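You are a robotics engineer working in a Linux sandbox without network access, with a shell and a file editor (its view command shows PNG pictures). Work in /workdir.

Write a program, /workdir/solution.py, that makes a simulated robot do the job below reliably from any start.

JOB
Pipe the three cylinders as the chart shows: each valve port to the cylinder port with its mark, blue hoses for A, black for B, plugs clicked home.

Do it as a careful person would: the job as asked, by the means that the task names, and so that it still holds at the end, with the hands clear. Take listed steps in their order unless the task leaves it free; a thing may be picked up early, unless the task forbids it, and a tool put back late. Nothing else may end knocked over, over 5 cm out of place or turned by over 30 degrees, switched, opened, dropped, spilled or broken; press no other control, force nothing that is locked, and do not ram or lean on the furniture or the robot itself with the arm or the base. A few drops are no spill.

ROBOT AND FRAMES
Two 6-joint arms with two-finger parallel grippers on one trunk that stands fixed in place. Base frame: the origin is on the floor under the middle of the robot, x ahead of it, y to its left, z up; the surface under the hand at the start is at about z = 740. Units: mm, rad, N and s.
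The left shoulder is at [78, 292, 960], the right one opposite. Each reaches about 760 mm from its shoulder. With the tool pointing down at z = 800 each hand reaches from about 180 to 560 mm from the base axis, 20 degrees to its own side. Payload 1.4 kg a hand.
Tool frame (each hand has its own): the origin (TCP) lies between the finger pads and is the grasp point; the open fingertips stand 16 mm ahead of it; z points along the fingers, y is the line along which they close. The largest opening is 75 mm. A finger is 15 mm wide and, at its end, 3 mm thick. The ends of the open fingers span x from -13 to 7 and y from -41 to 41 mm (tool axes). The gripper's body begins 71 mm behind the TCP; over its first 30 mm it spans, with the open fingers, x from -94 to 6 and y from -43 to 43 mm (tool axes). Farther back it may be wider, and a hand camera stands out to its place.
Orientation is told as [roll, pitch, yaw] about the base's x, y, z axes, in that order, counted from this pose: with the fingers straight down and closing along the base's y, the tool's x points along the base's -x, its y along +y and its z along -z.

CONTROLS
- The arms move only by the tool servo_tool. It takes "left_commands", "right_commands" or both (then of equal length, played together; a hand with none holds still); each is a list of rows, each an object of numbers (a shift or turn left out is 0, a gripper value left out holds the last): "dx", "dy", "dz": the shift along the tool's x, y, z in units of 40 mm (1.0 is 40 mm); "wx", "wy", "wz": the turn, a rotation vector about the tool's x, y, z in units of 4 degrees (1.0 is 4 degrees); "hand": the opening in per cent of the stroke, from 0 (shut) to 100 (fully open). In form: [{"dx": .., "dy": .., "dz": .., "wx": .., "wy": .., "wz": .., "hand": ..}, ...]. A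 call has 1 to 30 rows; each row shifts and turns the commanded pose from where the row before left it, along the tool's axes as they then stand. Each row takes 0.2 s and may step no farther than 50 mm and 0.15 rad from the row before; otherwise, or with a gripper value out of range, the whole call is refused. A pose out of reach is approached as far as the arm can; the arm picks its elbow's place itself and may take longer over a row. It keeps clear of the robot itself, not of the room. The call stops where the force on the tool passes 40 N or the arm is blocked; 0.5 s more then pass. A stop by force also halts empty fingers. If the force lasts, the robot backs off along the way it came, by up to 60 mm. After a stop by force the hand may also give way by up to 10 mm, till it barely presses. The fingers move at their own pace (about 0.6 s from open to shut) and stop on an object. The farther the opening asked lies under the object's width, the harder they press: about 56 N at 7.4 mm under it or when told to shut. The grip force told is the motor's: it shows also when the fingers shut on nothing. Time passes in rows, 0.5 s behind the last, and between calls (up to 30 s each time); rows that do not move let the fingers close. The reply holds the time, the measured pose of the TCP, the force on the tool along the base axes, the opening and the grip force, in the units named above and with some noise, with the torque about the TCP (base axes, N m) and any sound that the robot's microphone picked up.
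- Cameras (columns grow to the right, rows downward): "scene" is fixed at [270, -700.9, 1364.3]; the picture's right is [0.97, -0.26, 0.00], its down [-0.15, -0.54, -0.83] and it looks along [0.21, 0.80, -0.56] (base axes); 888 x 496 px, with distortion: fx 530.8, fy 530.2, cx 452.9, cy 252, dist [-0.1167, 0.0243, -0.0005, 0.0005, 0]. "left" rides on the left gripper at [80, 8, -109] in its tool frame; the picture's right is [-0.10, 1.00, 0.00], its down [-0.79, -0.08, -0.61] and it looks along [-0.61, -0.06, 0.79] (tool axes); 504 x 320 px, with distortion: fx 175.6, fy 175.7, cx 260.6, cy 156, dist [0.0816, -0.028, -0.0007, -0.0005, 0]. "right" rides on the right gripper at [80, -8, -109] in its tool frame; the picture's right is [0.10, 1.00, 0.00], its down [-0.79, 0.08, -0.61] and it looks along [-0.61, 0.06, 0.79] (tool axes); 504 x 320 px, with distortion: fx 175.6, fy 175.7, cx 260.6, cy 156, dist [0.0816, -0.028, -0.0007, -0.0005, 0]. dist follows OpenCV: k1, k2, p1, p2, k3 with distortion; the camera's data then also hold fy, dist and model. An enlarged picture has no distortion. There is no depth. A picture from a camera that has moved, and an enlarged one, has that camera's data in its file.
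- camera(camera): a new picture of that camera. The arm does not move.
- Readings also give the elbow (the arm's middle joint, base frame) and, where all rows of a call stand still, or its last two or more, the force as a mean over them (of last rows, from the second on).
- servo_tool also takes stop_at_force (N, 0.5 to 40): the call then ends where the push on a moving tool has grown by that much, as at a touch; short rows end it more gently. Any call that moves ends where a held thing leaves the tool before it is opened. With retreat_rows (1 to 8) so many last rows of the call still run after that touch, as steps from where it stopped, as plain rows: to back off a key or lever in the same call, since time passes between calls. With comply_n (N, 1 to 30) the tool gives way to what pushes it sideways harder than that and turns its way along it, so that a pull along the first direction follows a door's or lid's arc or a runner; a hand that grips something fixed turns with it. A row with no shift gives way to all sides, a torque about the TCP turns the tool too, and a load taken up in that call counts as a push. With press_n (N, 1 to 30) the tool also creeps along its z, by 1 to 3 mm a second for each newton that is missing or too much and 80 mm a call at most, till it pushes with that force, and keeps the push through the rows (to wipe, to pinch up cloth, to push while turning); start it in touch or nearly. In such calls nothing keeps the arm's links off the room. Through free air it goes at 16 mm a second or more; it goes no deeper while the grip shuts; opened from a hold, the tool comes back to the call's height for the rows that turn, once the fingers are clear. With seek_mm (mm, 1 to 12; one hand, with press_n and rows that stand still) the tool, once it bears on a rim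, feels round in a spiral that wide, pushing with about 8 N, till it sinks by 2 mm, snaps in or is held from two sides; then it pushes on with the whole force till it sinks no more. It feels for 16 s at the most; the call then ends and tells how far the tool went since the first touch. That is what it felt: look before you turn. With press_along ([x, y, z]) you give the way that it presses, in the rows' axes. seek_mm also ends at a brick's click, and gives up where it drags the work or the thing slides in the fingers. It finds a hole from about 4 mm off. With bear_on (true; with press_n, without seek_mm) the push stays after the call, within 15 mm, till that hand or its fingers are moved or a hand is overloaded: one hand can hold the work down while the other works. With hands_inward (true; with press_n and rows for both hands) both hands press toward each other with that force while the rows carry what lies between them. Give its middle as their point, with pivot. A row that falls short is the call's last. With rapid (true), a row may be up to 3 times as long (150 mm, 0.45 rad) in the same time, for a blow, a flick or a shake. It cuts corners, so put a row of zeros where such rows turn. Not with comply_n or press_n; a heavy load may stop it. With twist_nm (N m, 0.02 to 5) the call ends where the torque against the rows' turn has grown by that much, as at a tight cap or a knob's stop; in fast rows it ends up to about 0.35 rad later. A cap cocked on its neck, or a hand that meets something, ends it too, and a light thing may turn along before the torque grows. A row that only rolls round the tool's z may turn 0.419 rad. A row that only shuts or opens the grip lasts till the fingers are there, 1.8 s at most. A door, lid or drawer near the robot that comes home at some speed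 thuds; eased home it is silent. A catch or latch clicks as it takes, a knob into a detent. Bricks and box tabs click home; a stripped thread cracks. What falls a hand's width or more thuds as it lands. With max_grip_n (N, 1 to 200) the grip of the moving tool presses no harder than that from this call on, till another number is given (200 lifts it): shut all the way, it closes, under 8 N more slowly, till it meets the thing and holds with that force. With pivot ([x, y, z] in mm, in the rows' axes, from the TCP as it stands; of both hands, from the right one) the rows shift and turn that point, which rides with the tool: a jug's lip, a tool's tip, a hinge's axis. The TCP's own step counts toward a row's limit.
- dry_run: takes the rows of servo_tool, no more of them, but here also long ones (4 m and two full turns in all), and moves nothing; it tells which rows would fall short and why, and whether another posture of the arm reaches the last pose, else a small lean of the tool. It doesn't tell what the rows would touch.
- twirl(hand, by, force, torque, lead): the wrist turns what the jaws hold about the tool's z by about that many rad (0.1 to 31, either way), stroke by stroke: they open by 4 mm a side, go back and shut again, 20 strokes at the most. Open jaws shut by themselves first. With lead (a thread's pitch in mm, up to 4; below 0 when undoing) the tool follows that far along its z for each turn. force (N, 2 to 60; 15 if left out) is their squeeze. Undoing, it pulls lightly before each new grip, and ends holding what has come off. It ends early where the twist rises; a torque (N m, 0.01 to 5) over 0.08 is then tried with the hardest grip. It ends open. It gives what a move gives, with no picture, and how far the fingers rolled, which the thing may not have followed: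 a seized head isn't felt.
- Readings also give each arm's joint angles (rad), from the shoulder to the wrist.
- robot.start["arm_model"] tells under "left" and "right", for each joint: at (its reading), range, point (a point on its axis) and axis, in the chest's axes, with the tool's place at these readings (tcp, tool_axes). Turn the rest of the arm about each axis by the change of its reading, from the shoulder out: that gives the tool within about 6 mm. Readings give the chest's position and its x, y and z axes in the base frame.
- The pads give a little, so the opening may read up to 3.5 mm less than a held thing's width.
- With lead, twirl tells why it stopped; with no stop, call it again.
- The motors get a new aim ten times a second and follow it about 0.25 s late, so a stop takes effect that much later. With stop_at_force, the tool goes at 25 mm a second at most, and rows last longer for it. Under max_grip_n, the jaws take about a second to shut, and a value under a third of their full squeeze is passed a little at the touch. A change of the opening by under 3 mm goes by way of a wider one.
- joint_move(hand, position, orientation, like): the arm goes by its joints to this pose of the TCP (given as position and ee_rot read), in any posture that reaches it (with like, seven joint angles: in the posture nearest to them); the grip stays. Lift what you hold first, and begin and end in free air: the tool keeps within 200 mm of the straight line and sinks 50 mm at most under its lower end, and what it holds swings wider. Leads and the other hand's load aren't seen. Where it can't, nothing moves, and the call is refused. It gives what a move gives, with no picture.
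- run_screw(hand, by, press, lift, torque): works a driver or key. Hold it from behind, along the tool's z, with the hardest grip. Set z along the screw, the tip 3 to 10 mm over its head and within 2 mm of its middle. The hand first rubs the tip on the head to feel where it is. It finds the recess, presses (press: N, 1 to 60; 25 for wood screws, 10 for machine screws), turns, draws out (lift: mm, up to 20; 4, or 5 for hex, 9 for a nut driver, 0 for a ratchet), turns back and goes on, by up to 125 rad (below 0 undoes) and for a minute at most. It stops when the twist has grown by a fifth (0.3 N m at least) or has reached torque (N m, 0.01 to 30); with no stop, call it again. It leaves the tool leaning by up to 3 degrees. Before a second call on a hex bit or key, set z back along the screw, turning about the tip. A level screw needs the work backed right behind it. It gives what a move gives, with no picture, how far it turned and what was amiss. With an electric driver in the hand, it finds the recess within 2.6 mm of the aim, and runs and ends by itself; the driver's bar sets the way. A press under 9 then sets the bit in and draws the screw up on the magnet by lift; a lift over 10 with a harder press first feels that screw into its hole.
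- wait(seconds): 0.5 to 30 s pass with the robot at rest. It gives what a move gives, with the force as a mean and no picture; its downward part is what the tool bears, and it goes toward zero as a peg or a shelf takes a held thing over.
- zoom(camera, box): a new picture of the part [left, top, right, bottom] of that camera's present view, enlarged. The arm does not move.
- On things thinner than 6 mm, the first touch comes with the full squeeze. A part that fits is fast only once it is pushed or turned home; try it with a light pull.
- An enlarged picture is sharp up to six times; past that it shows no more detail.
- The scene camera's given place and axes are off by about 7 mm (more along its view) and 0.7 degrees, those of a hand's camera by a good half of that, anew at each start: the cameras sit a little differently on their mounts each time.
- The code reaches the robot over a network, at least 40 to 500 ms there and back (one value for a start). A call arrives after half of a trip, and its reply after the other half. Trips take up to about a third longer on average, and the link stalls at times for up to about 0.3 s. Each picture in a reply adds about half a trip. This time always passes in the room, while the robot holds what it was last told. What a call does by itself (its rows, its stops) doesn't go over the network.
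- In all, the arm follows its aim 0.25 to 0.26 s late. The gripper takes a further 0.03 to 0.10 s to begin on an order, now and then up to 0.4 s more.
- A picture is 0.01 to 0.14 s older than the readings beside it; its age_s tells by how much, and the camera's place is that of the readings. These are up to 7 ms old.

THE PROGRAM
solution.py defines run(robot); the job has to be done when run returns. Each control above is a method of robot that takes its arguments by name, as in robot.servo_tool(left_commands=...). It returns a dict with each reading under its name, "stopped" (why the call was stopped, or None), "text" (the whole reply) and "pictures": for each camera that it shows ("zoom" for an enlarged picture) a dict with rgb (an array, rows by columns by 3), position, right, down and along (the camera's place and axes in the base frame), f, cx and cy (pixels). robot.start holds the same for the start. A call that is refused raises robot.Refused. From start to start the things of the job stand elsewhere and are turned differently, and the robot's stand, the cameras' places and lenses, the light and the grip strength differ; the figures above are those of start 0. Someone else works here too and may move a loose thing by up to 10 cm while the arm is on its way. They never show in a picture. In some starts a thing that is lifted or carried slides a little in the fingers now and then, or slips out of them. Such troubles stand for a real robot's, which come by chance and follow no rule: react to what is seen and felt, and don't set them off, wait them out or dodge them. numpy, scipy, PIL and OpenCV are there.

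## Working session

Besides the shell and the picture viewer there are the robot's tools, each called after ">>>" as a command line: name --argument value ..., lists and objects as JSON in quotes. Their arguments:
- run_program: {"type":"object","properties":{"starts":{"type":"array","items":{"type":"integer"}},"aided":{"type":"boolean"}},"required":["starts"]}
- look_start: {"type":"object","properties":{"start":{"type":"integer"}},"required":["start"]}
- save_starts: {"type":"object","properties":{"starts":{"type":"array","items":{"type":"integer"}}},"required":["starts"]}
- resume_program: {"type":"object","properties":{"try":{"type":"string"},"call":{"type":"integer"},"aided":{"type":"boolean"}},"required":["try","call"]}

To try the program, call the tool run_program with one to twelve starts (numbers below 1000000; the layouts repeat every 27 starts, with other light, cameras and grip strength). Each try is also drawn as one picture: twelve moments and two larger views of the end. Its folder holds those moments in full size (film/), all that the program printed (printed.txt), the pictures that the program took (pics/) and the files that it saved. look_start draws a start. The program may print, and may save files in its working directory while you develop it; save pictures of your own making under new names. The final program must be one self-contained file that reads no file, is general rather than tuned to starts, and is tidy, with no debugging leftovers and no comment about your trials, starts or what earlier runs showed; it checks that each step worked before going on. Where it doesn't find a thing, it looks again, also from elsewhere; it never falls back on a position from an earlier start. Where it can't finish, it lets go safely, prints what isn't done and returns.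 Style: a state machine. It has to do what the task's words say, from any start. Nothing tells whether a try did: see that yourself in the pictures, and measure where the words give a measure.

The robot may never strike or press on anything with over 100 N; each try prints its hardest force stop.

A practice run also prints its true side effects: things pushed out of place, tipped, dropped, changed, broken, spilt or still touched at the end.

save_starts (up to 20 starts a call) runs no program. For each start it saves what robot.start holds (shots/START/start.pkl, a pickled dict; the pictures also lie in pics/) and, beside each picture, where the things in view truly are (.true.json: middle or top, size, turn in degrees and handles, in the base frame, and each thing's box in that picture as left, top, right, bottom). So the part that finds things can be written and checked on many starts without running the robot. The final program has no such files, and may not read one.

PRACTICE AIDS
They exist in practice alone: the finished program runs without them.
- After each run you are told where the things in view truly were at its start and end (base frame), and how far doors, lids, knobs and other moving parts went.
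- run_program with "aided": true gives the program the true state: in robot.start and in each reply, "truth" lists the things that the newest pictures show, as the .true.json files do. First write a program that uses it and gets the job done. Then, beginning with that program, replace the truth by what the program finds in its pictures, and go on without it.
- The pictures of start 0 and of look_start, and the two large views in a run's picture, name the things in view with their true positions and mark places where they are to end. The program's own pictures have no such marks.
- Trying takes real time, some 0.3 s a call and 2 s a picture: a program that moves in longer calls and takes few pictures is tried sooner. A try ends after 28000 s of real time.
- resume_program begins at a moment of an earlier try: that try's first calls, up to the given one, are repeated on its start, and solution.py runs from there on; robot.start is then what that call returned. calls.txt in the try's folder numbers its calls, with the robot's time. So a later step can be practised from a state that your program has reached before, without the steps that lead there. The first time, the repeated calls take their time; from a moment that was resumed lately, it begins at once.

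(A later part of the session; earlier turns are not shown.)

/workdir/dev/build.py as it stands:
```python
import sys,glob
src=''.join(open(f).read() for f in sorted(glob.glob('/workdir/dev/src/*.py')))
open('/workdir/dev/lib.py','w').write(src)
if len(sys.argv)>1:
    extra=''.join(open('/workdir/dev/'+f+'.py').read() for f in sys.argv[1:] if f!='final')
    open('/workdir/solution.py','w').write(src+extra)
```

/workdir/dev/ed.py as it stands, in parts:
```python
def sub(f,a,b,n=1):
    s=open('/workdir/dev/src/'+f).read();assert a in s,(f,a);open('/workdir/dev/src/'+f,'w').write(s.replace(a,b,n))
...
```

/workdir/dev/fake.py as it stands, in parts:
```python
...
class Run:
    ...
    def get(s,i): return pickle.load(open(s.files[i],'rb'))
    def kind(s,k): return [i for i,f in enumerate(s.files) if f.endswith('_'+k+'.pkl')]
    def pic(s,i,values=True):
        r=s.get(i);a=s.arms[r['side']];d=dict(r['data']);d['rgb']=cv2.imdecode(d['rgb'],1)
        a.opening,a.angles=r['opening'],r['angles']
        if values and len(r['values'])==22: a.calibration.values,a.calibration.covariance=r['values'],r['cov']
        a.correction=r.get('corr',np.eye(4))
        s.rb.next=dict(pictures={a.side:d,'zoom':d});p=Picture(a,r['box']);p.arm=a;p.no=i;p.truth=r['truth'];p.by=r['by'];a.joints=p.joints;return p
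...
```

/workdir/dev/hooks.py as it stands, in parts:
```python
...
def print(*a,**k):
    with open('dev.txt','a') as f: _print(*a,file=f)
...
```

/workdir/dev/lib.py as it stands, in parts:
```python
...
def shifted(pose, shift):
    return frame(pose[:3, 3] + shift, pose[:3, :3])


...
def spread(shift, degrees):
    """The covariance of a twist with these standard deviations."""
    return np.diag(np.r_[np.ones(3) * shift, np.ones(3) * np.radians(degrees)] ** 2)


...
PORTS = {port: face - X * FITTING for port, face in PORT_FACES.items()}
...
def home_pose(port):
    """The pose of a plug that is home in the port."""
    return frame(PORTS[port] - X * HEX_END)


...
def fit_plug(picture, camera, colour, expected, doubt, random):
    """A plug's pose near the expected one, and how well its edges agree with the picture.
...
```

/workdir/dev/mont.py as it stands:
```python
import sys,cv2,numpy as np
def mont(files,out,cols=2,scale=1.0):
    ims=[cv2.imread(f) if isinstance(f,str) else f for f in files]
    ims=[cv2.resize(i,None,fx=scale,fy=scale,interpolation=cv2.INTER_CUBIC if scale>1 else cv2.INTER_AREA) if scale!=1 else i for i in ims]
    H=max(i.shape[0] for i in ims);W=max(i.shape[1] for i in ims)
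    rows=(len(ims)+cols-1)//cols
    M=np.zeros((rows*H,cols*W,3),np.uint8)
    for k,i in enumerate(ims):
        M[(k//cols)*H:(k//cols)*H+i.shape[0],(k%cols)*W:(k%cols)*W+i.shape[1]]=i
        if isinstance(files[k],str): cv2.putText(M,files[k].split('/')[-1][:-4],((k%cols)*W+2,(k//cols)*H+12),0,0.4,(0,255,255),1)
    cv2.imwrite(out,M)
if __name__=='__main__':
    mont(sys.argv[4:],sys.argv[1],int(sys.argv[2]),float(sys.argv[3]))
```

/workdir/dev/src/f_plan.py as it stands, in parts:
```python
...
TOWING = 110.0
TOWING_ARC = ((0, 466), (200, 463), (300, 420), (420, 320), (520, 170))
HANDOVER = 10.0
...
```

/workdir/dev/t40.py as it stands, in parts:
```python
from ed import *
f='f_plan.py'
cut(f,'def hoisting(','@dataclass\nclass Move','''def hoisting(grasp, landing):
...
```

```bash
cd /workdir/runs; for d in 031*; do echo $d; grep -E '^TR|^PLAN|^\w+: |Error' $d/dev.txt | cut -c1-200; done
```

```text
031_start11
PLAN 6s left bla(-55,244,93|0.80) sw 0 ln 0 t 30 gc 0.0 -> v1B None c 23 land bla(-105,422,90|0.00) pic 46
TR old pitch [83 84 25] hang [ -16    7 -431] set [-102  533  460] [-118  510   36] end [-125  374    7] want [-105  400]
TR z445 pitch [83 84 25] hang [ -18  -15 -432] set [-103  535  438] [-125  594  116] end [-131  346    7] want [-105  400]
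TR z425 pitch [84 84 25] hang [ -23   -5 -436] set [-103  535  419] [-187  475   96] end [-106  391    7] want [-105  400]
TR z445slow pitch [83 84 25] hang [ -12   21 -436] set [-102  534  441] [-167  476  122] end [-115  328    7] want [-105  400]
TR old pitch [83 84 24] hang [ -28  -31 -435] set [-103  535  462] [-132  502  134] end [-122  355    7] want [-105  400]
TR z445 pitch [83 84 24] hang [ -11   67 -430] set [-103  535  441] [-118  588  116] end [-121  351    7] want [-105  400]
TR z425 pitch [84 84 24] hang [  -1   87 -426] set [-105  535  419] [-89 605  89] end [-141  398    7] want [-105  400]
TR z445slow pitch [84 84 25] hang [   7   41 -435] set [-104  535  439] [-161  570  109] end [-100  386    7] want [-105  400]
TR old pitch [84 84 25] hang [ -27   56 -432] set [-106  537  460] [-81 499 120] end [-125  375    7] want [-105  400]
TR z445 pitch [84 84 24] hang [ -13    8 -437] set [-108  538  439] [-184  587  111] end [-117  385    7] want [-105  400]
TR z425 pitch [84 84 24] hang [ -20  -32 -436] set [-106  537  420] [-160  606   91] end [-117  398    7] want [-105  400]
TR z445slow pitch [84 85 24] hang [ -13   18 -437] set [-107  538  440] [-145  482  106] end [-119  386    7] want [-105  400]
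031_start12
PLAN 7s left blu(-138,185,94|0.96) sw -24 ln -0 t 30 gc 2.5 -> v1A None c 26 land blu(-105,460,90|0.00) pic 44
TR old pitch [83 84 25] hang [   0   33 -439] set [-103  572  460] [-158  539  112] end [-237  408    8] want [-105  438]
TR z445 pitch [83 84 24] hang [ -17    4 -436] set [-103  573  439] [-114  498   90] end [-129  439    8] want [-105  438]
TR z425 pitch [83 84 25] hang [  -9   -5 -431] set [-104  572  420] [-118  496  122] end [-115  435    8] want [-105  438]
TR z445slow pitch [83 84 24] hang [  -7    6 -385] set [-101  572  441] [-153  505   93] end [-105  430    8] want [-105  438]
TR old pitch [83 84 24] hang [ -15   20 -440] set [-102  573  461] [-132  624  137] end [-112  426    8] want [-105  438]
TR z445 pitch [83 84 24] hang [  -7    6 -384] set [-102  572  443] [-101  640  116] end [-106  441    8] want [-105  438]
TR z425 pitch [84 84 25] hang [ -27   -9 -436] set [-102  571  423] [-173  519  111] end [-103  435    8] want [-105  438]
TR z445slow pitch [83 84 24] hang [ -18  -18 -441] set [-102  571  445] [-111  517   96] end [-112  441    8] want [-105  438]
TR old pitch [83 84 25] hang [ -23   -6 -437] set [-102  573  466] [-94 603  48] end [-107  411    8] want [-105  438]
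TR z445 pitch [83 84 25] hang [  -1  -20 -441] set [-102  573  445] [-65 633 100] end [-115  439    8] want [-105  438]
TR z425 pitch [83 84 24] hang [  -1    4 -385] set [-101  573  426] [-166  513   90] end [-112  439    8] want [-105  438]
TR z445slow pitch [83 84 25] hang [  -5   12 -389] set [-99 573 446] [-163  631  121] end [-100  427    8] want [-105  438]
031_start14
PLAN 6s right bla(-45,-184,-87|0.76) sw 0 ln 0 t 30 gc 0.0 -> v3B None c 30 land bla(-105,-460,-90|0.00) pic 58
TR old pitch [83 83 25] hang [ -20  -31 -435] set [-102 -572  459] [-161 -553   95] end [-123 -403    5] want [-105 -438]
TR z445 pitch [83 84 25] hang [ -17    5 -427] set [-103 -573  440] [-143 -626  130] end [-120 -399    5] want [-105 -438]
TR z425 pitch [83 84 25] hang [  -9  -10 -384] set [-103 -572  418] [-183 -510   94] end [-111 -431    5] want [-105 -438]
TR z445slow pitch [83 83 25] hang [ -16   13 -436] set [-103 -573  438] [-134 -583   25] end [-130 -401    5] want [-105 -438]
TR old pitch [83 83 25] hang [ -13  -22 -436] set [-102 -573  459] [-154 -546  100] end [-125 -407    5] want [-105 -438]
TR z445 pitch [83 84 25] hang [ -19   56 -432] set [-103 -572  438] [-170 -608  130] end [-165 -350    5] want [-105 -438]
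TR z425 pitch [82 84 25] hang [ -16   17 -437] set [-104 -575  417] [-148 -636  105] end [-119 -441    5] want [-105 -438]
TR z445slow pitch [82 84 25] hang [ -27   27 -436] set [-104 -574  438] [-134 -570   20] end [-113 -390    5] want [-105 -438]
TR old pitch [82 84 25] hang [ -20   -2 -427] set [-103 -574  458] [-162 -534  101] end [-118 -418    5] want [-105 -438]
TR z445 pitch [82 83 25] hang [ -13   11 -437] set [-104 -573  437] [-195 -580  118] end [-135 -338    7] want [-105 -438]
TR z425 pitch [82 83 25] hang [ -13   15 -436] set [-103 -573  417] [-194 -617   72] end [-120 -440    5] want [-105 -438]
TR z445slow pitch [83 83 25] hang [ -13   35 -436] set [-102 -572  439] [-159 -616  125] end [-124 -399    5] want [-105 -438]
031_start8
PLAN 7s right bla(-109,-181,-88|0.74) sw 0 ln 0 t 30 gc 0.0 -> v3B None c 21 land bla(-105,-460,-90|0.00) pic 46
TR old pitch [84 84 25] hang [  -7   55 -432] set [-104 -571  465] [-151 -588  105] end [-278 -138 -161] want [-105 -438]
TR z445 pitch [84 85 25] hang [  -7    9 -430] set [-104 -572  443] [ -15 -581   29] end [ -99 -366    7] want [-105 -438]
TR z425 pitch [84 84 25] hang [ -14   37 -434] set [-104 -572  423] [-100 -498   99] end [-107 -429    7] want [-105 -438]
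TR z445slow pitch [83 84 25] hang [  -5    7 -427] set [-102 -571  443] [-149 -506  116] end [-111 -371    7] want [-105 -438]
TR old pitch [84 85 25] hang [ -10   21 -435] set [-102 -571  463] [-109 -538  131] end [-100 -378    7] want [-105 -438]
TR z445 pitch [83 84 25] hang [  -3   31 -434] set [-102 -571  444] [-129 -490  107] end [-105 -387    7] want [-105 -438]
TR z425 pitch [84 84 25] hang [  -2   39 -434] set [-103 -572  423] [-101 -489   96] end [-107 -428    7] want [-105 -438]
TR z445slow pitch [83 84 25] hang [ -27   43 -434] set [-104 -572  442] [-110 -572   26] end [-102 -406    7] want [-105 -438]
TR old pitch [83 84 25] hang [   6   24 -436] set [-104 -573  464] [-113 -535  130] end [-103 -404    7] want [-105 -438]
TR z445 pitch [83 84 25] hang [   2   40 -435] set [-106 -573  442] [ -81 -635  111] end [ -95 -407    7] want [-105 -438]
TR z425 pitch [83 85 25] hang [ -16    8 -431] set [-106 -574  422] [-144 -483   85] end [-117 -431    7] want [-105 -438]
TR z445slow pitch [83 84 25] hang [  -7   40 -436] set [-105 -573  441] [-117 -577   22] end [ -88 -412    7] want [-105 -438]
```

```bash
cd /workdir/dev; cat ed.py; cat fake.py; python3 - <<'EOF'
from ed import *
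sub('f_plan.py',"TOWING_ARC = ((0, 466), (200, 463), (300, 420), (420, 320), (520, 170))","TOWING_ARC = ((0, 425), (260, 425), (420, 320), (520, 170))")
EOF
python3 build.py; grep -E '^PLAN|^\w+: |links' ../runs/027_start14/dev.txt | tail -32 | cut -c1-220
```

```text
def sub(f,a,b,n=1):
    s=open('/workdir/dev/src/'+f).read();assert a in s,(f,a);open('/workdir/dev/src/'+f,'w').write(s.replace(a,b,n))
def cut(f,a,b,new):
    s=open('/workdir/dev/src/'+f).read();i=s.index(a);j=s.index(b,i) if b else len(s);open('/workdir/dev/src/'+f,'w').write(s[:i]+new+s[j:])
import sys,pickle;sys.path.insert(0,'/workdir/dev')
from lib import *
np.set_printoptions(precision=2,suppress=True,linewidth=170)
class Fake:
    class Refused(Exception): pass
    def __init__(s,start): s.start=start;s.next=None
    def camera(s,camera): return s.next or s.start
    def zoom(s,camera,box): return s.next
def start(n): return pickle.load(open(f'/workdir/shots/{n}/start.pkl','rb'))
def draw(pic,edges,seen,s=2,flip=True):
    im=cv2.resize(pic.rgb[:,:,::-1].astype(np.uint8),None,fx=s,fy=s,interpolation=cv2.INTER_CUBIC)
    rows,px,n,sc=edges.in_view(pic,seen)
    for (a,b),k in zip(px,rows[:,12]): cv2.circle(im,(int((a+.5)*s),int((b+.5)*s)),1,[(0,0,255),(0,255,0),(255,255,0),(255,0,255)][int(k)],-1)
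    return cv2.rotate(im,cv2.ROTATE_180) if flip else im
import glob,os
class Run:
    def __init__(s,name):
        s.dir=sorted(glob.glob(f'/workdir/runs/{name}'))[0];s.files=sorted(glob.glob(s.dir+'/rec/*.pkl'))
        s.rb=Fake(s.get(0)['start']);s.arms={h:Arm(s.rb,h) for h in('left','right')}
    def get(s,i): return pickle.load(open(s.files[i],'rb'))
    def kind(s,k): return [i for i,f in enumerate(s.files) if f.endswith('_'+k+'.pkl')]
    def pic(s,i,values=True):
        r=s.get(i);a=s.arms[r['side']];d=dict(r['data']);d['rgb']=cv2.imdecode(d['rgb'],1)
        a.opening,a.angles=r['opening'],r['angles']
        if values and len(r['values'])==22: a.calibration.values,a.calibration.covariance=r['values'],r['cov']
        a.correction=r.get('corr',np.eye(4))
        s.rb.next=dict(pictures={a.side:d,'zoom':d});p=Picture(a,r['box']);p.arm=a;p.no=i;p.truth=r['truth'];p.by=r['by'];a.joints=p.joints;return p
from mont import mont
def mapimg(M,plugs=(),s=1.3,rgb=None):
    L=M.layers;im=np.dstack([L['blue']+L['steel']*.6+L['table']*.25,L['brass']+L['steel']*.6+L['table']*.25,L['black']+L['brass']+L['steel']*.6+L['table']*.25]) if rgb is None else rgb
    im=np.ascontiguousarray(cv2.resize((np.clip(im,0,1)*255).astype(np.uint8)[::-1,::-1],None,fx=s,fy=s));H,W=M.known.shape
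    M.f=f=lambda p:(int((W-.5-(p[1]-M.low[1]))*s),int((H-.5-(p[0]-M.low[0]))*s))
    for p in plugs: cv2.arrowedLine(im,f(p.point(-22)),f(p.point(27)),(0,255,0),1);cv2.putText(im,'%.2f'%p.score,f(p.place+[-22,0]),0,.45,(255,255,255) if p.colour=='black' else (255,255,0),1)
    return im
def up(p): return cv2.rotate(p.rgb[:,:,::-1].astype(np.uint8),cv2.ROTATE_180)
def label(im,t): im=np.ascontiguousarray(im);cv2.putText(im,str(t),(3,14),0,.5,(0,255,255),1);return im
def survey_at(R,first):
    ids=[i for i in R.kind('pic') if i>=first][:7];ps=[R.pic(i) for i in ids];a=ps[0].arm
    l=R.get([i for i in R.kind('loc') if i>first][0]);a.calibration.values,a.correction=l['values'],l['corr']
    views=[(p,a.camera(p.joints)) for p in ps[::-1]];M=TableMap(views,(-330,-560),(20,560));M.views=views;M.plugged=R.get(first)['plugged'];M.truth=ps[0].truth;return M
def surveys(R): return [i for i in R.kind('pic') if (r:=R.get(i))['by']=='survey' and r['box'] is None]
def rgbmap(M):
    H,W=M.known.shape;xs,ys=np.meshgrid(np.arange(H)+M.low[0],np.arange(W)+M.low[1],indexing='ij');pts=np.dstack([xs,ys,np.full(xs.shape,8.)]);col=np.zeros(pts.shape,np.float32)
    for p,cam in M.views[::-1]:
        px=p.pixels(carried(inverse(cam),pts)).astype(np.float32);sh=p.shows(px,1);col[sh]=cv2.remap(p.rgb,px,None,cv2.INTER_LINEAR)[sh]
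    return (col[...,::-1]/255)**.8
PLAN none 1 pic 321
   links blu(-154,-323,-94|0.84)-blu(-124,135,87|0.80):58 v1A-?:0 bla(-165,252,91|0.83)-?:0
PLAN 2s left blu(-221,103,-179|0.00) sw 180 ln 0 t -17 gc 3.3 -> DRAG blu(-110,16,-179|0.00) c 12 land blu(-110,183,-179|0.00) pic 350
   links blu(-154,-323,-94|0.84)-blu(-124,135,87|0.80):54 v1A-?:0 bla(-165,252,91|0.83)-?:0
PLAN none 1 pic 381
   links blu(-124,135,88|0.86)-blu(-155,-324,-93|0.82):54 v1A-?:0 bla(-165,253,90|0.85)-?:0
PLAN 4s left blu(-215,73,-173|0.00) sw 180 ln 0 t -17 gc 3.3 -> DRAG blu(-90,169,-173|0.00) c 11 land blu(-60,33,-173|0.00) pic 410
   links blu(-124,135,88|0.86)-blu(-155,-324,-93|0.82):35 v1A-?:0 bla(-165,253,90|0.85)-?:0
PLAN none 1 pic 441
   links blu(-154,-323,-93|0.83)-?:0 v1A-?:0 bla(-165,254,90|0.87)-?:0
PLAN 8s left blu(-202,125,-169|0.00) sw 180 ln 0 t -17 gc 3.3 -> DRAG blu(-110,195,-169|0.00) c 11 land blu(-110,45,-169|0.00) pic 470
   links blu(-154,-323,-93|0.83)-blu(-164,-175,127|0.74):0 v1A-?:0 bla(-165,254,90|0.87)-?:0
PLAN none 1 pic 501
   links blu(-156,-323,-93|0.86)-?:0 v1A-?:0 bla(-165,253,91|0.86)-?:0
PLAN 4s left blu(-188,141,-170|0.00) sw 180 ln 0 t -17 gc 3.3 -> DRAG blu(-90,236,-170|0.00) c 12 land blu(-60,61,-170|0.00) pic 528
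   links blu(-156,-323,-93|0.86)-blu(-124,135,88|0.82):39 v1A-?:0 bla(-165,253,91|0.86)-bla(-158,-196,-92|0.72):40
PLAN none 1 pic 559
   links blu(-155,-324,-93|0.83)-?:0 v1A-?:0 bla(-165,254,90|0.88)-?:0
PLAN 5s left blu(-225,144,-175|0.00) sw 180 ln 0 t -17 gc 3.3 -> DRAG blu(-110,71,-175|0.00) c 12 land blu(-110,224,-175|0.00) pic 588
   links blu(-155,-324,-93|0.83)-blu(-125,136,90|0.64):69 v1A-?:0 bla(-165,254,90|0.88)-bla(-165,-167,118|0.65):40
PLAN none 1 pic 619
   links blu(-155,-323,-93|0.83)-blu(-124,134,86|0.76):69 v1A-?:0 bla(-165,253,91|0.87)-?:0
PLAN 3s right blu(-239,111,-175|0.00) sw 168 ln -0 t -17 gc 6.4 -> DRAG blu(-160,130,-175|0.00) c 15 land blu(-160,-9,-175|0.00) pic 648
   links blu(-155,-323,-93|0.83)-blu(-124,134,86|0.76):69 v1A-?:0 bla(-165,253,91|0.87)-?:0
PLAN none 1 pic 679
   links blu(-154,-321,-94|0.86)-blu(-125,134,87|0.79):69 v1A-?:0 bla(-167,252,91|0.84)-?:0
PLAN 5s left blu(-219,124,-173|0.00) sw 180 ln 0 t -17 gc 3.3 -> DRAG blu(-90,64,-173|0.00) c 11 land blu(-60,204,-173|0.00) pic 708
   links blu(-154,-321,-94|0.86)-blu(-125,134,87|0.79):69 v1A-?:0 bla(-167,252,91|0.84)-?:0
PLAN 2s left blu(-122,190,155|0.00) sw 180 ln 0 t 30 gc 0.0 -> DRAG blu(-110,164,155|0.00) c 4 land blu(-110,230,155|0.00) pic 721
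   links blu(-183,211,168|0.90)-v1A:85 blu(-154,-324,-92|0.85)-blu(-120,134,91|0.81):85 bla(-163,252,91|0.85)-bla(-161,-202,-91|0.70):40
PLAN 2s left blu(-93,186,150|0.00) sw 180 ln 0 t 30 gc 0.0 -> DRAG blu(-160,289,150|0.00) c 3 land blu(-160,346,150|0.00) pic 752
   links blu(-121,136,92|0.85)-blu(-155,-323,-92|0.82):97 blu(-152,203,165|0.78)-v1A:97 bla(-164,253,85|0.88)-?:0
```

```bash
cd /workdir/dev; python3 rv.py 027_start14:350:8
```

```text
(no output)
```

View /workdir/v/a.png

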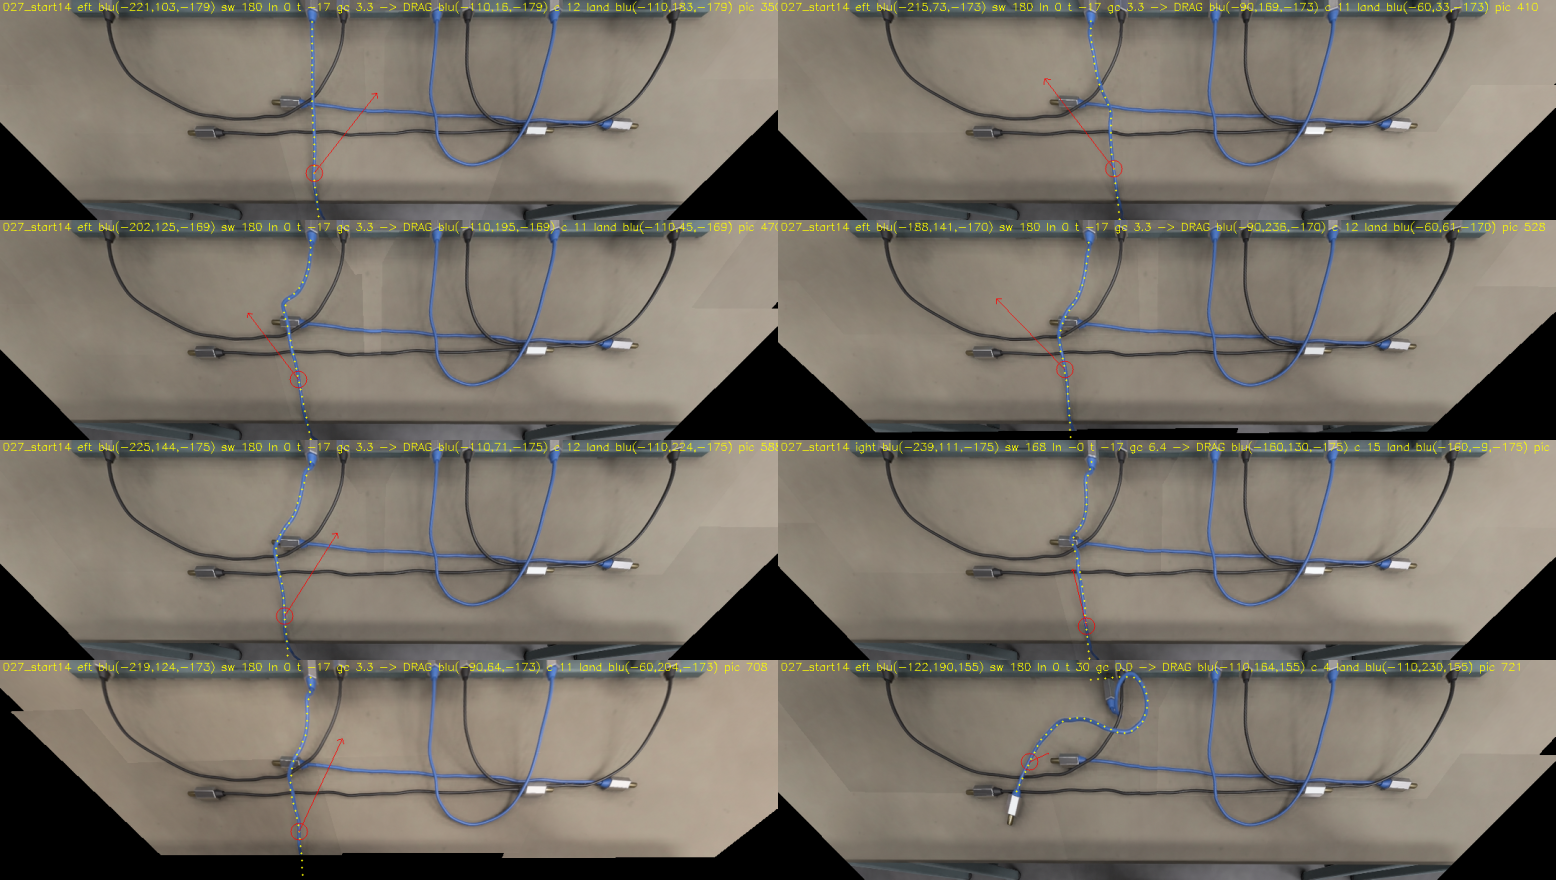

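```bash
cd /workdir/dev; for s in 7 12 15; do grep -E '^PLAN|^\w+: |HOME' ../runs/027_start$s/dev.txt | tail -n 18 | awk '/v2/{f=1} f' | cut -c1-170; echo; done
```

```text
PLAN 4s left blu(-161,140,79|0.95) sw -24 ln -0 t 30 gc 2.5 -> v2A None c 16 land blu(-105,384,90|0.00) pic 356
HOME v2A tries 0 n 9
PLAN 2s right bla(-214,-193,-68|0.84) sw -12 ln -0 t 30 gc 1.4 -> v2B None c 9 land bla(-130,-384,-90|0.00) pic 383
HOME v2B tries 2 n 10
PLAN 1s right bla(-158,-384,-81|0.79) sw 0 ln 0 t 30 gc 0.0 -> c2B None c 0  pic 438
HOME c2B tries 0 n 11
PLAN none 1 pic 483
PLAN 1s left blu(-110,209,55|0.00) sw 0 ln 0 t 30 gc 0.0 -> DRAG blu(-160,284,55|0.00) c 3 land blu(-160,329,55|0.00) pic 512
PLAN 0s left blu(-139,353,109|0.94) sw -12 ln -0 t 30 gc 1.4 -> c2A None c 1  pic 523
HOME c2A tries 0 n 12

PLAN 3s left bla(-181,270,70|0.82) sw 192 ln 0 t 30 gc 1.3 -> v2B bla(-110,30,70|0.00) c 16  pic 437
PLAN 2s right bla(-96,41,25|0.87) sw 0 ln 0 t 30 gc 0.6 -> v2B None c 26 land bla(-105,-384,-90|0.00) pic 452
HOME v2B tries 0 n 9
PLAN 3s left blu(-213,277,87|0.94) sw 0 ln 0 t 30 gc 0.0 -> v2A None c 7 land blu(-105,384,90|0.00) pic 477
HOME v2A tries 0 n 10
PLAN 1s right bla(-116,-312,-66|0.80) sw 0 ln 0 t 30 gc 0.0 -> c2B None c 0  pic 502
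HOME c2B tries 1 n 11
PLAN 2s left blu(-167,251,54|0.00) sw 0 ln 0 t 30 gc 0.0 -> DRAG blu(-110,129,54|0.00) c 2 land blu(-110,171,54|0.00) pic 532
PLAN 3s left blu(-177,228,56|0.00) sw 0 ln 0 t 30 gc 0.0 -> DRAG blu(-160,326,56|0.00) c 0 land blu(-160,348,56|0.00) pic 543
PLAN 1s left blu(-139,360,76|0.92) sw 0 ln 0 t 30 gc 0.0 -> c2A None c 0  pic 554
HOME c2A tries 0 n 12
```

```bash
cd /workdir/dev; grep -E '^PLAN|^\w+: |HOME' ../runs/027_start15/dev.txt | tail -n 30 | cut -c1-150; python3 rv.py 027_start7:500:2 027_start12:525:3 027_start3:100:1
```

```text
PLAN 3s left blu(-78,283,81|0.94) sw 0 ln 0 t 30 gc 0.0 -> v1A None c 30 land blu(-130,460,90|0.00) pic 283
align: the plug sits too badly in the fingers for valve 1A
PLAN 5s right blu(-182,-289,-87|0.89) sw 0 ln 0 t 30 gc 0.0 -> c1A None c 24 land blu(-105,-165,-90|0.00) pic 303
HOME c1A tries 3 n 7
PLAN 1s right blu(-170,-41,-101|0.00) sw 180 ln 0 t 30 gc 0.0 -> DRAG blu(-110,23,-101|0.00) c -1 land blu(-110,-1,-101|0.00) pic 345
PLAN 2s right blu(-147,-6,-55|0.00) sw 0 ln 0 t 30 gc 0.0 -> DRAG blu(-110,56,-55|0.00) c -1 land blu(-110,34,-55|0.00) pic 358
PLAN 0s right blu(-70,-7,-26|0.93) sw 0 ln 0 t 30 gc 0.0 -> v1A None c 0  pic 371
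HOME v1A tries 0 n 8
PLAN 2s left blu(-124,445,88|0.86) sw 0 ln 0 t 30 gc 0.0 -> v2A None c 17 land blu(-160,349,90|0.00) pic 398
HOME v2A tries 0 n 9
PLAN 3s right bla(-220,-201,-94|0.86) sw 0 ln 0 t 30 gc 0.0 -> v2B None c 20 land bla(-130,-384,-90|0.00) pic 437
HOME v2B tries 0 n 10
PLAN 2s right blu(-220,23,180|0.00) sw 180 ln 0 t 6 gc 1.7 -> DRAG blu(-110,100,180|0.00) c 9 land blu(-110,-57,180|0.00) pic 480
PLAN 4s right bla(-149,-65,-142|0.00) sw 180 ln 0 t 30 gc 0.0 -> DRAG bla(-90,-12,-142|0.00) c 6 land bla(-60,55,-142|0.00) pic 511
PLAN 0s right bla(-185,-252,-83|0.81) sw 0 ln 0 t 30 gc 0.0 -> c2B None c 0  pic 540
HOME c2B tries 0 n 11
PLAN none 1 pic 579
PLAN 2s right blu(-183,55,-164|0.00) sw 180 ln 0 t 30 gc 0.0 -> DRAG blu(-90,138,-164|0.00) c 7 land blu(-60,-25,-164|0.00) pic 608
PLAN none 1 pic 639
PLAN 2s right blu(-214,63,-167|0.00) sw 180 ln 0 t 6 gc 1.7 -> DRAG blu(-160,149,-167|0.00) c 7 land blu(-160,23,-167|0.00) pic 668
PLAN none 1 pic 699
PLAN 1s right blu(-225,100,-175|0.00) sw 192 ln 0 t 6 gc 3.0 -> DRAG blu(-160,140,-175|0.00) c 8 land blu(-160,20,-175|0.00) pic 728
PLAN none 1 pic 759
PLAN 2s right blu(-242,92,-175|0.00) sw 180 ln 0 t -17 gc 3.3 -> DRAG blu(-160,123,-175|0.00) c 9 land blu(-160,12,-175|0.00) pic 788
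PLAN none 1 pic 819
PLAN 1s right blu(-222,100,-166|0.00) sw 180 ln 0 t 6 gc 4.7 -> DRAG blu(-160,143,-166|0.00) c 10 land blu(-160,20,-166|0.00) pic 848
PLAN none 1 pic 879
PLAN 1s right blu(-170,107,159|0.00) sw 180 ln 0 t 30 gc 0.0 -> DRAG blu(-90,-120,159|0.00) c 7 land blu(-60,-13,159|0.00) pic 908
PLAN 0s right blu(-257,20,120|0.71) sw 0 ln 0 t 30 gc 1.2 -> c2A None c 1  pic 921
HOME c2A tries 3 n 12
```

View /workdir/v/a.png

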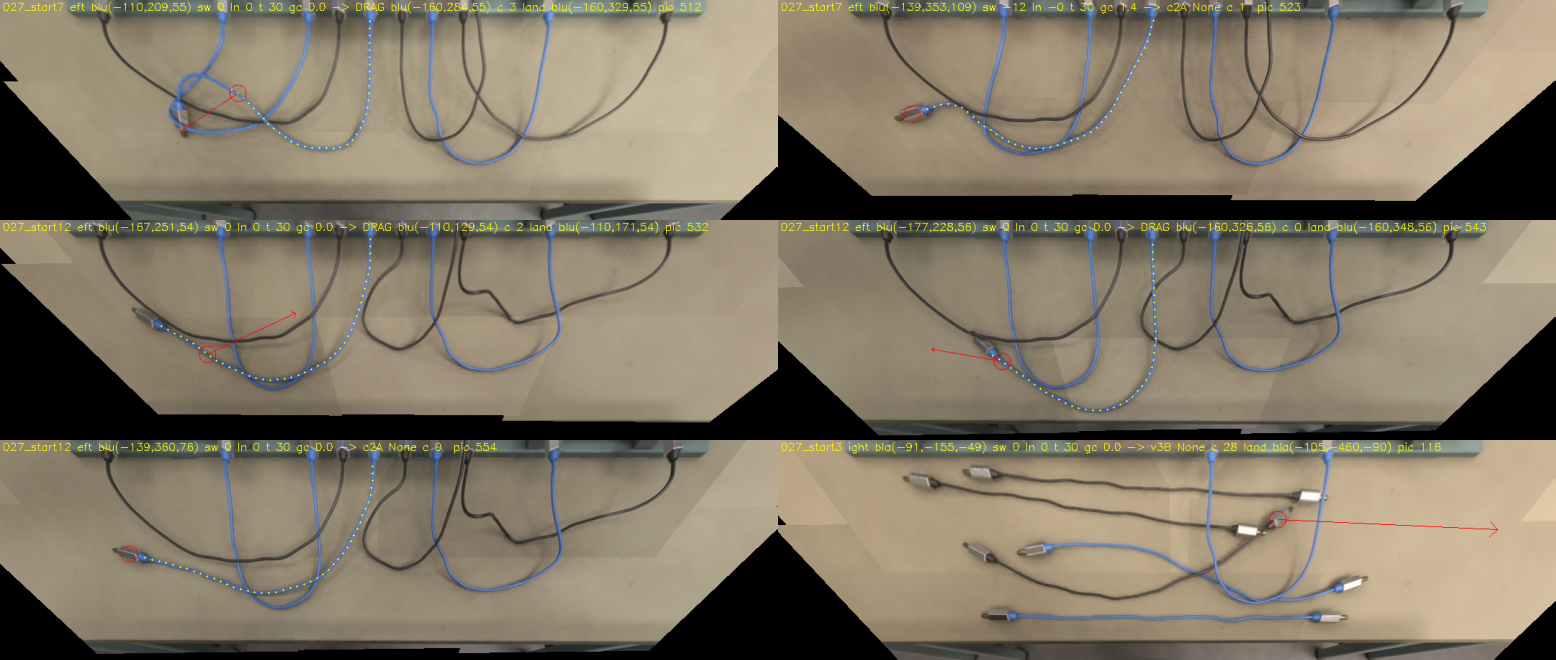

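```bash
cd /workdir/dev; grep -E '^PLAN|^\w+: |HOME|links|count|hoist' ../runs/027_start3/dev.txt | sed -n 10,32p | cut -c1-250; python3 pl.py 027_start3:150 027_start3:175 027_start10:245 027_start10:275
```

```text
HOME v3A tries 0 n 1
   fit count 74 0.56 [ 1.7  0.3 -3.2 -2.2  8.8  3. ] bla(-89,-156,-52|0.73)
   fit count 76 0.39 [ 1.8  5.9 -5.7  0.1  2.8  1. ] bla(-61,-198,-93|0.73)
   fit count 78 0.57 [-0.1 -2.2 -2.7 11.3  0.9 -0.7] bla(-27,257,86|0.72)
   fit count 80 0.37 [-1.2  0.3 -0.5 -1.6 11.6  4.4] bla(-108,-111,-101|0.70)
   count 11 unseen 0 0
PLAN 0s right blu(-116,-390,-81|0.87) sw 0 ln 0 t 30 gc 0.0 -> c3A None c 0  pic 83
   links blu(-134,181,102|0.96)-blu(-172,-267,-83|0.92):109 blu(-226,231,90|0.94)-blu(-227,-227,-90|0.90):109 blu(-116,-390,-81|0.87)-v3A:117 bla(-137,261,62|0.88)-bla(-91,-156,-49|0.73):72 bla(-38,342,81|0.82)-bla(-109,-110,-97|0.70):95 bla(-60,-197
HOME c3A tries 0 n 2
   fit count 107 0.38 [-0.4  4.1 -3.4  3.4  4.3  5.1] bla(-109,-112,-102|0.72)
   fit count 109 0.55 [ 1.9  1.3 -5.1 -1.4  8.5  3.7] bla(-89,-157,-53|0.72)
   fit count 111 0.56 [ 0.5 -2.7 -3.7 11.9  0.9 -0.6] bla(-27,257,86|0.70)
   fit count 113 0.39 [ -0.7  -5.   -8.2   2.5  16.5 -14.2] bla(-52,-195,-68|0.54)
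   count 10 unseen 0 0
PLAN 9s right bla(-91,-155,-49|0.72) sw 0 ln 0 t 30 gc 0.0 -> v3B None c 28 land bla(-105,-460,-90|0.00) pic 116
   links blu(-134,181,102|0.97)-blu(-179,-257,-71|0.94):108 blu(-225,232,90|0.94)-blu(-227,-227,-90|0.89):108 bla(-136,261,61|0.88)-bla(-91,-155,-49|0.72):53 bla(-38,341,81|0.83)-bla(-107,-111,-97|0.72):97 bla(-27,254,86|0.70)-bla(-65,-191,-82|0.54):
   hoist 169 [-104.2 -573.3  510.6] [ 0.5 -2.8 -8.8]
   hoist 173 [-100.7  -50.6  170.2] [ 4.3 -0.4  0.6]
HOME v3B tries 0 n 3
   fit count 140 0.56 [-0.1 -1.4 -1.8 12.1  0.7 -1.2] bla(-26,257,87|0.73)
   fit count 142 0.42 [-1.8 -0.5 -0.4 15.4  5.9  1.8] bla(-61,-198,-94|0.72)
   fit count 144 0.31 [ 1.2 -1.3 -6.5 -7.2 11.1  2.6] bla(-44,301,-99|0.54)
   fit count 146 0.24 [-1.7  9.4  9.6 12.3 -8.2  2.1] bla(-124,-101,-160|0.48)
027_start3:150 4.2s 0.1s v3B-?:0
027_start3:175 5.0s 0.1s blu(-224,229,91)-?:0 blu(-125,165,106)-?:0 bla(-37,335,81)-?:0 v3B-?:0
027_start10:245 4.3s 1.3s bla(-212,-239,-91)-?:0 v1B-?:0
  -> right bla(-240,69,-166) None bla(-110,152,-166) bla(-110,29,-166) h220 t -17 gc 6 c 13
027_start10:275 4.0s 0.5s bla(-213,-239,-92)-?:0 v1B-?:0
  -> right bla(-240,67,-165) None bla(-110,150,-165) bla(-110,27,-165) h220 t -17 gc 6 c 13
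```

View /workdir/v/a.png

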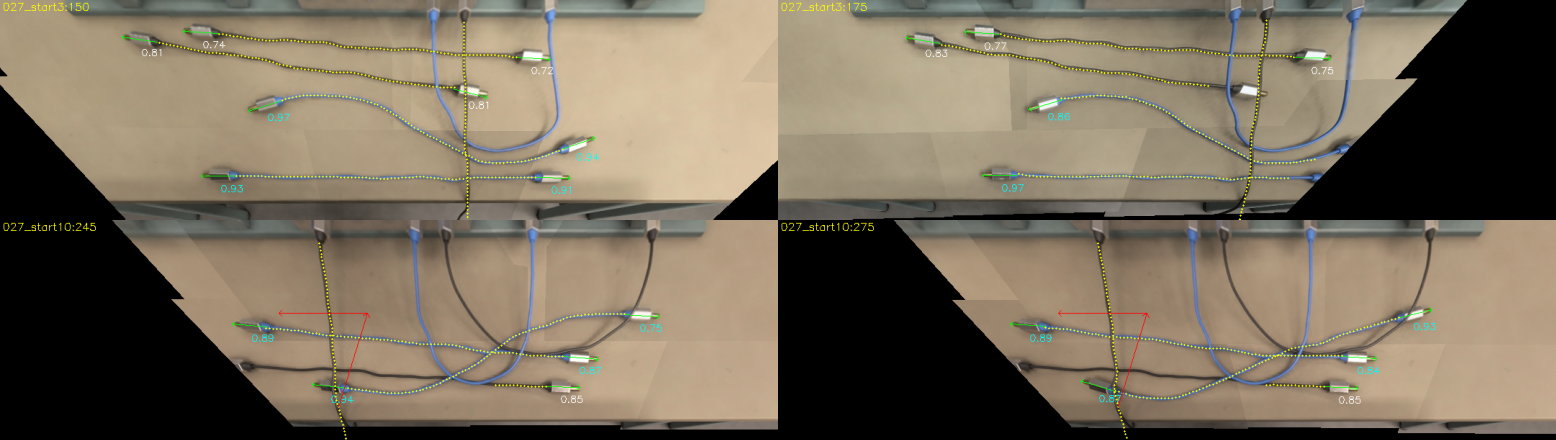

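```bash
cd /workdir/dev; grep -h CPU ../runs/027_start{7,12,15}/dev.txt; cat > t49.py <<'EOF'
from fake import *
rnd=np.random.default_rng(0)
for n in sys.argv[1:]:
    R=Run(n)
    for i in R.kind('fit'):
        r=R.get(i)
        if r['by'] not in('inspect','confirm'): continue
        p=R.pic(r['no']);port=min(PORTS,key=lambda q:np.linalg.norm(home_pose(q)[:3,3]-r['expected'][:3,3]))
        pose,sc=fit_plug(p,r['camera'],r['colour'],shifted(home_pose(port),-3*X),spread([4,1.5,1.5],[3,2,2]),rnd)
        print(n[4:],r['by'][:4],r['no'],port[0][0]+port[1],'%.2f'%r['score'],(r['pose']-r['expected'])[:3,3].round(1),'| %.2f'%sc,(pose-r['expected'])[:3,3].round(1))
EOF
python3 t49.py 027_start15 > /tmp/a.txt & python3 t49.py 027_start7 >/tmp/b.txt; wait; cat /tmp/a.txt /tmp/b.txt
```

```text
CPU {'calibrate': 16, 'survey': 16, 'count': 107, 'plan': 75, 'pick': 17, 'hoist': 3, 'align': 21, 'enter': 22, 'press': 0, 'release': 0, 'confirm': 17, 'back_out': 0, 'drag': 0, 'inspect': 24}
CPU {'calibrate': 18, 'survey': 19, 'count': 99, 'plan': 117, 'pick': 20, 'hoist': 2, 'align': 22, 'enter': 23, 'press': 0, 'release': 0, 'confirm': 18, 'back_out': 0, 'drag': 1, 'lay_down': 0, 'inspect': 23}
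CPU {'calibrate': 15, 'survey': 34, 'count': 252, 'plan': 153, 'pick': 21, 'hoist': 3, 'align': 23, 'enter': 30, 'press': 0, 'release': 0, 'confirm': 17, 'back_out': 0, 'recover': 0, 'lay_down': 0, 'drag': 4, 'inspect': 12}
start15 conf 61 v3A 0.72 [-0.2  2.1  1. ] | 0.72 [-0.2  2.1  1. ]
start15 conf 100 c3A 0.66 [ 1.3 -1.  -0.3] | 0.67 [ 1.  -1.  -0.1]
start15 conf 145 v3B 0.57 [ 3.5  1.2 -1.8] | 0.57 [ 3.3  1.2 -1.6]
start15 conf 186 c3B 0.64 [ 0.9 -2.2 -0.1] | 0.63 [ 1.3 -2.2 -0.4]
start15 conf 234 v1B 0.63 [ 0.8 -1.9  0.1] | 0.62 [ 1.  -2.  -0.1]
start15 conf 259 c1B 0.68 [ 0.6 -0.9 -0.7] | 0.68 [ 0.6 -0.9 -0.7]
start15 conf 332 c1A 0.70 [-0.7  3.   1. ] | 0.70 [-0.7  3.   1. ]
start15 conf 385 v1A 0.73 [-0.8  2.   1.9] | 0.73 [-0.6  2.   1.8]
start15 conf 412 v2A 0.70 [ 0.3 -2.9  0.1] | 0.70 [ 0.2 -2.9  0.1]
start15 conf 451 v2B 0.55 [ 3.   2.1 -1.4] | 0.56 [ 2.9  2.1 -1.3]
start15 conf 554 c2B 0.52 [1.  1.5 1.1] | 0.52 [1.  1.5 1.1]
start15 conf 950 c2A 0.70 [-0.9  2.3  2.5] | 0.69 [-0.9  2.3  2.5]
start15 insp 955 v2A 0.67 [-9.7 -0.3 -2.3] | 0.67 [-10.5  -0.6  -1.5]
start15 insp 957 v2B 0.62 [ 1.2  0.  -1. ] | 0.63 [ 1.7  0.1 -1.5]
start15 insp 959 v3A 0.69 [0.4 0.1 0.1] | 0.69 [0.3 0.1 0.2]
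start15 insp 961 v3B 0.47 [-0.  -0.3  0.6] | 0.47 [-0.1 -0.3  0.7]
start15 insp 963 c2B 0.54 [12.1 -0.5 -6. ] | 0.54 [11.9 -0.5 -5.9]
start15 insp 968 c3A 0.57 [ 2.7  0.8 -1.7] | 0.58 [ 2.4  0.7 -1.5]
start15 insp 970 c3B 0.60 [ 4.  -1.3 -2.7] | 0.59 [ 3.2 -1.2 -1.8]
start15 insp 975 c1A 0.68 [ 2.1 -1.1 -1.4] | 0.68 [ 1.7 -0.9 -0.9]
start15 insp 977 c1B 0.59 [ 2.6  1.2 -1.6] | 0.59 [ 4.4  1.8 -3.4]
start7 conf 72 v3A 0.65 [ 0.9  2.2 -0. ] | 0.66 [0.8 2.2 0.1]
start7 conf 113 c3A 0.68 [ 1.2  1.3 -0.3] | 0.70 [ 1.   1.2 -0.2]
start7 conf 154 v3B 0.60 [ 2.4  2.3 -1.4] | 0.60 [ 2.3  2.3 -1.3]
start7 conf 197 c3B 0.59 [ 1.9 -1.6 -1. ] | 0.58 [ 1.7 -1.6 -0.9]
start7 conf 236 v1A 0.74 [-0.7 -1.4  0.4] | 0.74 [-0.7 -1.4  0.4]
start7 conf 281 c1A 0.72 [-0.1 -1.3  0.2] | 0.72 [ 0.1 -1.3  0.1]
start7 conf 318 v1B 0.62 [ 1.5 -1.7 -1. ] | 0.62 [ 1.6 -1.7 -1. ]
start7 conf 345 c1B 0.69 [ 0.8  0.  -0.7] | 0.69 [ 0.3  0.  -0.3]
start7 conf 370 v2A 0.71 [ 0.3 -2.1  0.3] | 0.72 [ 0.1 -2.1  0.4]
start7 conf 407 v2B 0.59 [ 3.1 -0.3 -0.7] | 0.58 [ 3.3 -0.3 -0.9]
start7 conf 452 c2B 0.52 [0.9 2.1 1. ] | 0.54 [0.6 2.  1.1]
start7 conf 537 c2A 0.67 [-0.3 -2.1  1.1] | 0.68 [-0.3 -2.1  1.1]
start7 insp 542 v1A 0.66 [-0.2 -0.1  0.1] | 0.65 [ 0.9  0.1 -0.9]
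start7 insp 544 v1B 0.64 [ 3.2  0.5 -2.9] | 0.64 [ 3.4  0.1 -3. ]
start7 insp 546 v2A 0.68 [ 1.2  0.3 -0.8] | 0.67 [ 1.5  0.3 -1.1]
start7 insp 548 v2B 0.66 [ 1.5 -0.3 -1. ] | 0.66 [ 1.1 -0.1 -0.6]
start7 insp 550 c2A 0.62 [ 1.3  0.5 -0.4] | 0.61 [ 1.5  0.5 -0.5]
start7 insp 555 c1A 0.64 [ 1.5 -0.1 -0.4] | 0.64 [0.9 0.1 0.2]
start7 insp 557 c1B 0.56 [ 3.9  1.8 -2.5] | 0.56 [ 3.9  1.8 -2.5]
start7 insp 562 v2A 0.63 [-0.8 -0.3  1.4] | 0.63 [-1.1 -0.5  1.7]
start7 insp 564 v2B 0.62 [ 2.3 -0.1 -1.7] | 0.62 [ 0.5 -0.4  0.2]
start7 insp 566 v3A 0.65 [ 0.6 -0.3  0.3] | 0.65 [ 0.5 -0.3  0.3]
start7 insp 568 v3B 0.54 [ 4.8 -0.5 -3.9] | 0.55 [ 4.  -0.4 -3.1]
start7 insp 570 c2B 0.58 [-3.5  0.2  3.2] | 0.55 [11.8 -0.1 -5.1]
start7 insp 575 c3A 0.61 [ 1.7  0.8 -0.8] | 0.61 [ 1.4  0.7 -0.5]
start7 insp 577 c3B 0.56 [ 4.9 -1.6 -3.8] | 0.57 [ 4.1 -1.4 -3.1]
```

```bash
cd /workdir/dev; grep -n -A42 'HOME c1B' ../runs/027_start15/dev.txt | grep -v 'fit count' | cut -c1-210; python3 rv.py 027_start15:262:3 027_start15:437:2
```

```text
214:HOME c1B tries 0 n 6
215-   fit confirm 259 0.68 [  0.6  -0.9  -0.7 -12.4   0.    0.1] 
216-   loc 261 survey right (392, 0.84) [ 0.3  0.3 -0.5 -0.  -0.1 -0. ]
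217-   count 6 unseen 0 0
218-PLAN 2s left blu(-72,192,87|0.94) sw -24 ln -0 t 30 gc 2.5 -> v1A None c 32 land blu(-130,460,90|0.00) pic 270
219-   links blu(-212,160,71|0.98)-blu(-182,-288,-88|0.89):109 blu(-72,192,87|0.94)-blu(-97,-264,-92|0.85):109 bla(-219,-199,-91|0.86)-bla(-160,254,83|0.83):40
220-   loc 270 plan left (134, 0.83) [ 1.1  2.9 -0.   0.1 -0.4  0.3]
221-pick call 402 pic 272
222-   fit pick 272 0.65 [ -1.4  -0.2  -0.8 -11.5   0.   -0.6] blu(-72,192,87|0.94)
223-   steer 3 [-0.1 -0.3 -0.3]
224-   gap 16.0
225-   ! 412 servo_tool stopped in row 2 (left hand): the held thing left the tool; the commanded p []
226-hoist: the left arm was held back on its way
227-recover call 412 pic 274
228-   loc 274 survey right (350, 0.83) [-0.  -0.1 -0.3  0.  -0.   0. ]
229-   count 6 unseen 0 0
230-PLAN 3s left blu(-78,283,81|0.94) sw 0 ln 0 t 30 gc 0.0 -> v1A None c 30 land blu(-130,460,90|0.00) pic 283
231-   links blu(-212,160,71|0.99)-blu(-182,-289,-88|0.89):94 blu(-78,283,81|0.94)-blu(-98,-174,-87|0.86):94 bla(-219,-200,-91|0.85)-bla(-160,254,82|0.85):40
232-   loc 283 plan left (81, 0.83) None
233-pick call 429 pic 285
234-   fit pick 285 0.61 [ -5.6   0.2  -2.  -11.    0.9  -0. ] blu(-78,283,81|0.94)
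235-   steer 1 [-0.4  0.8 -0.5]
236-   gap 15.9
237-   hoist 444 [-124.1  572.9  508.2] [  5.8   2.8 -11.6]
238-   hoist 448 [-132.3   51.3  167.9] [-2.3  1.4 -2.3]
239-align call 448 pic 287
240-   steer 2 [-0.1 -1.5  0.8]
241-   fit align 287 0.76 [ -0.1  -0.4  -2.4  -2.4 -17.   -0.5] 
242-   loc 289 align left (440, 0.86) [-0.9  0.7  0.1  0.   0.1 -0.3]
243-   tip [-20.4  -2.1   6.2] True
244-align: the plug sits too badly in the fingers for valve 1A
245-recover call 456 pic 292
246-   loc 292 survey right (353, 0.83) [ 0.2 -0.1 -0.4 -0.  -0.1  0. ]
248-   count 6 unseen 0 0
249-PLAN 5s right blu(-182,-289,-87|0.89) sw 0 ln 0 t 30 gc 0.0 -> c1A None c 24 land blu(-105,-165,-90|0.00) pic 303
250-   links blu(-177,312,56|0.93)-blu(-125,443,88|0.88):141 blu(-182,-289,-87|0.89)-blu(-212,159,70|0.86):141 bla(-219,-197,-94|0.81)-bla(-166,254,69|0.68):40
251-   loc 303 plan right (27, 0.67) None
252-pick call 478 pic 305
253-   fit pick 305 0.56 [-0.2  0.2 -0.8 -0.3  0.9  0.5] blu(-182,-289,-87|0.89)
254-   steer 5 [-1.3  0.1  0.2]
255-   gap 16.0
256-   hoist 496 [-100.4 -271.4  518.3] [ 4.4  3.5 -1.5]
```

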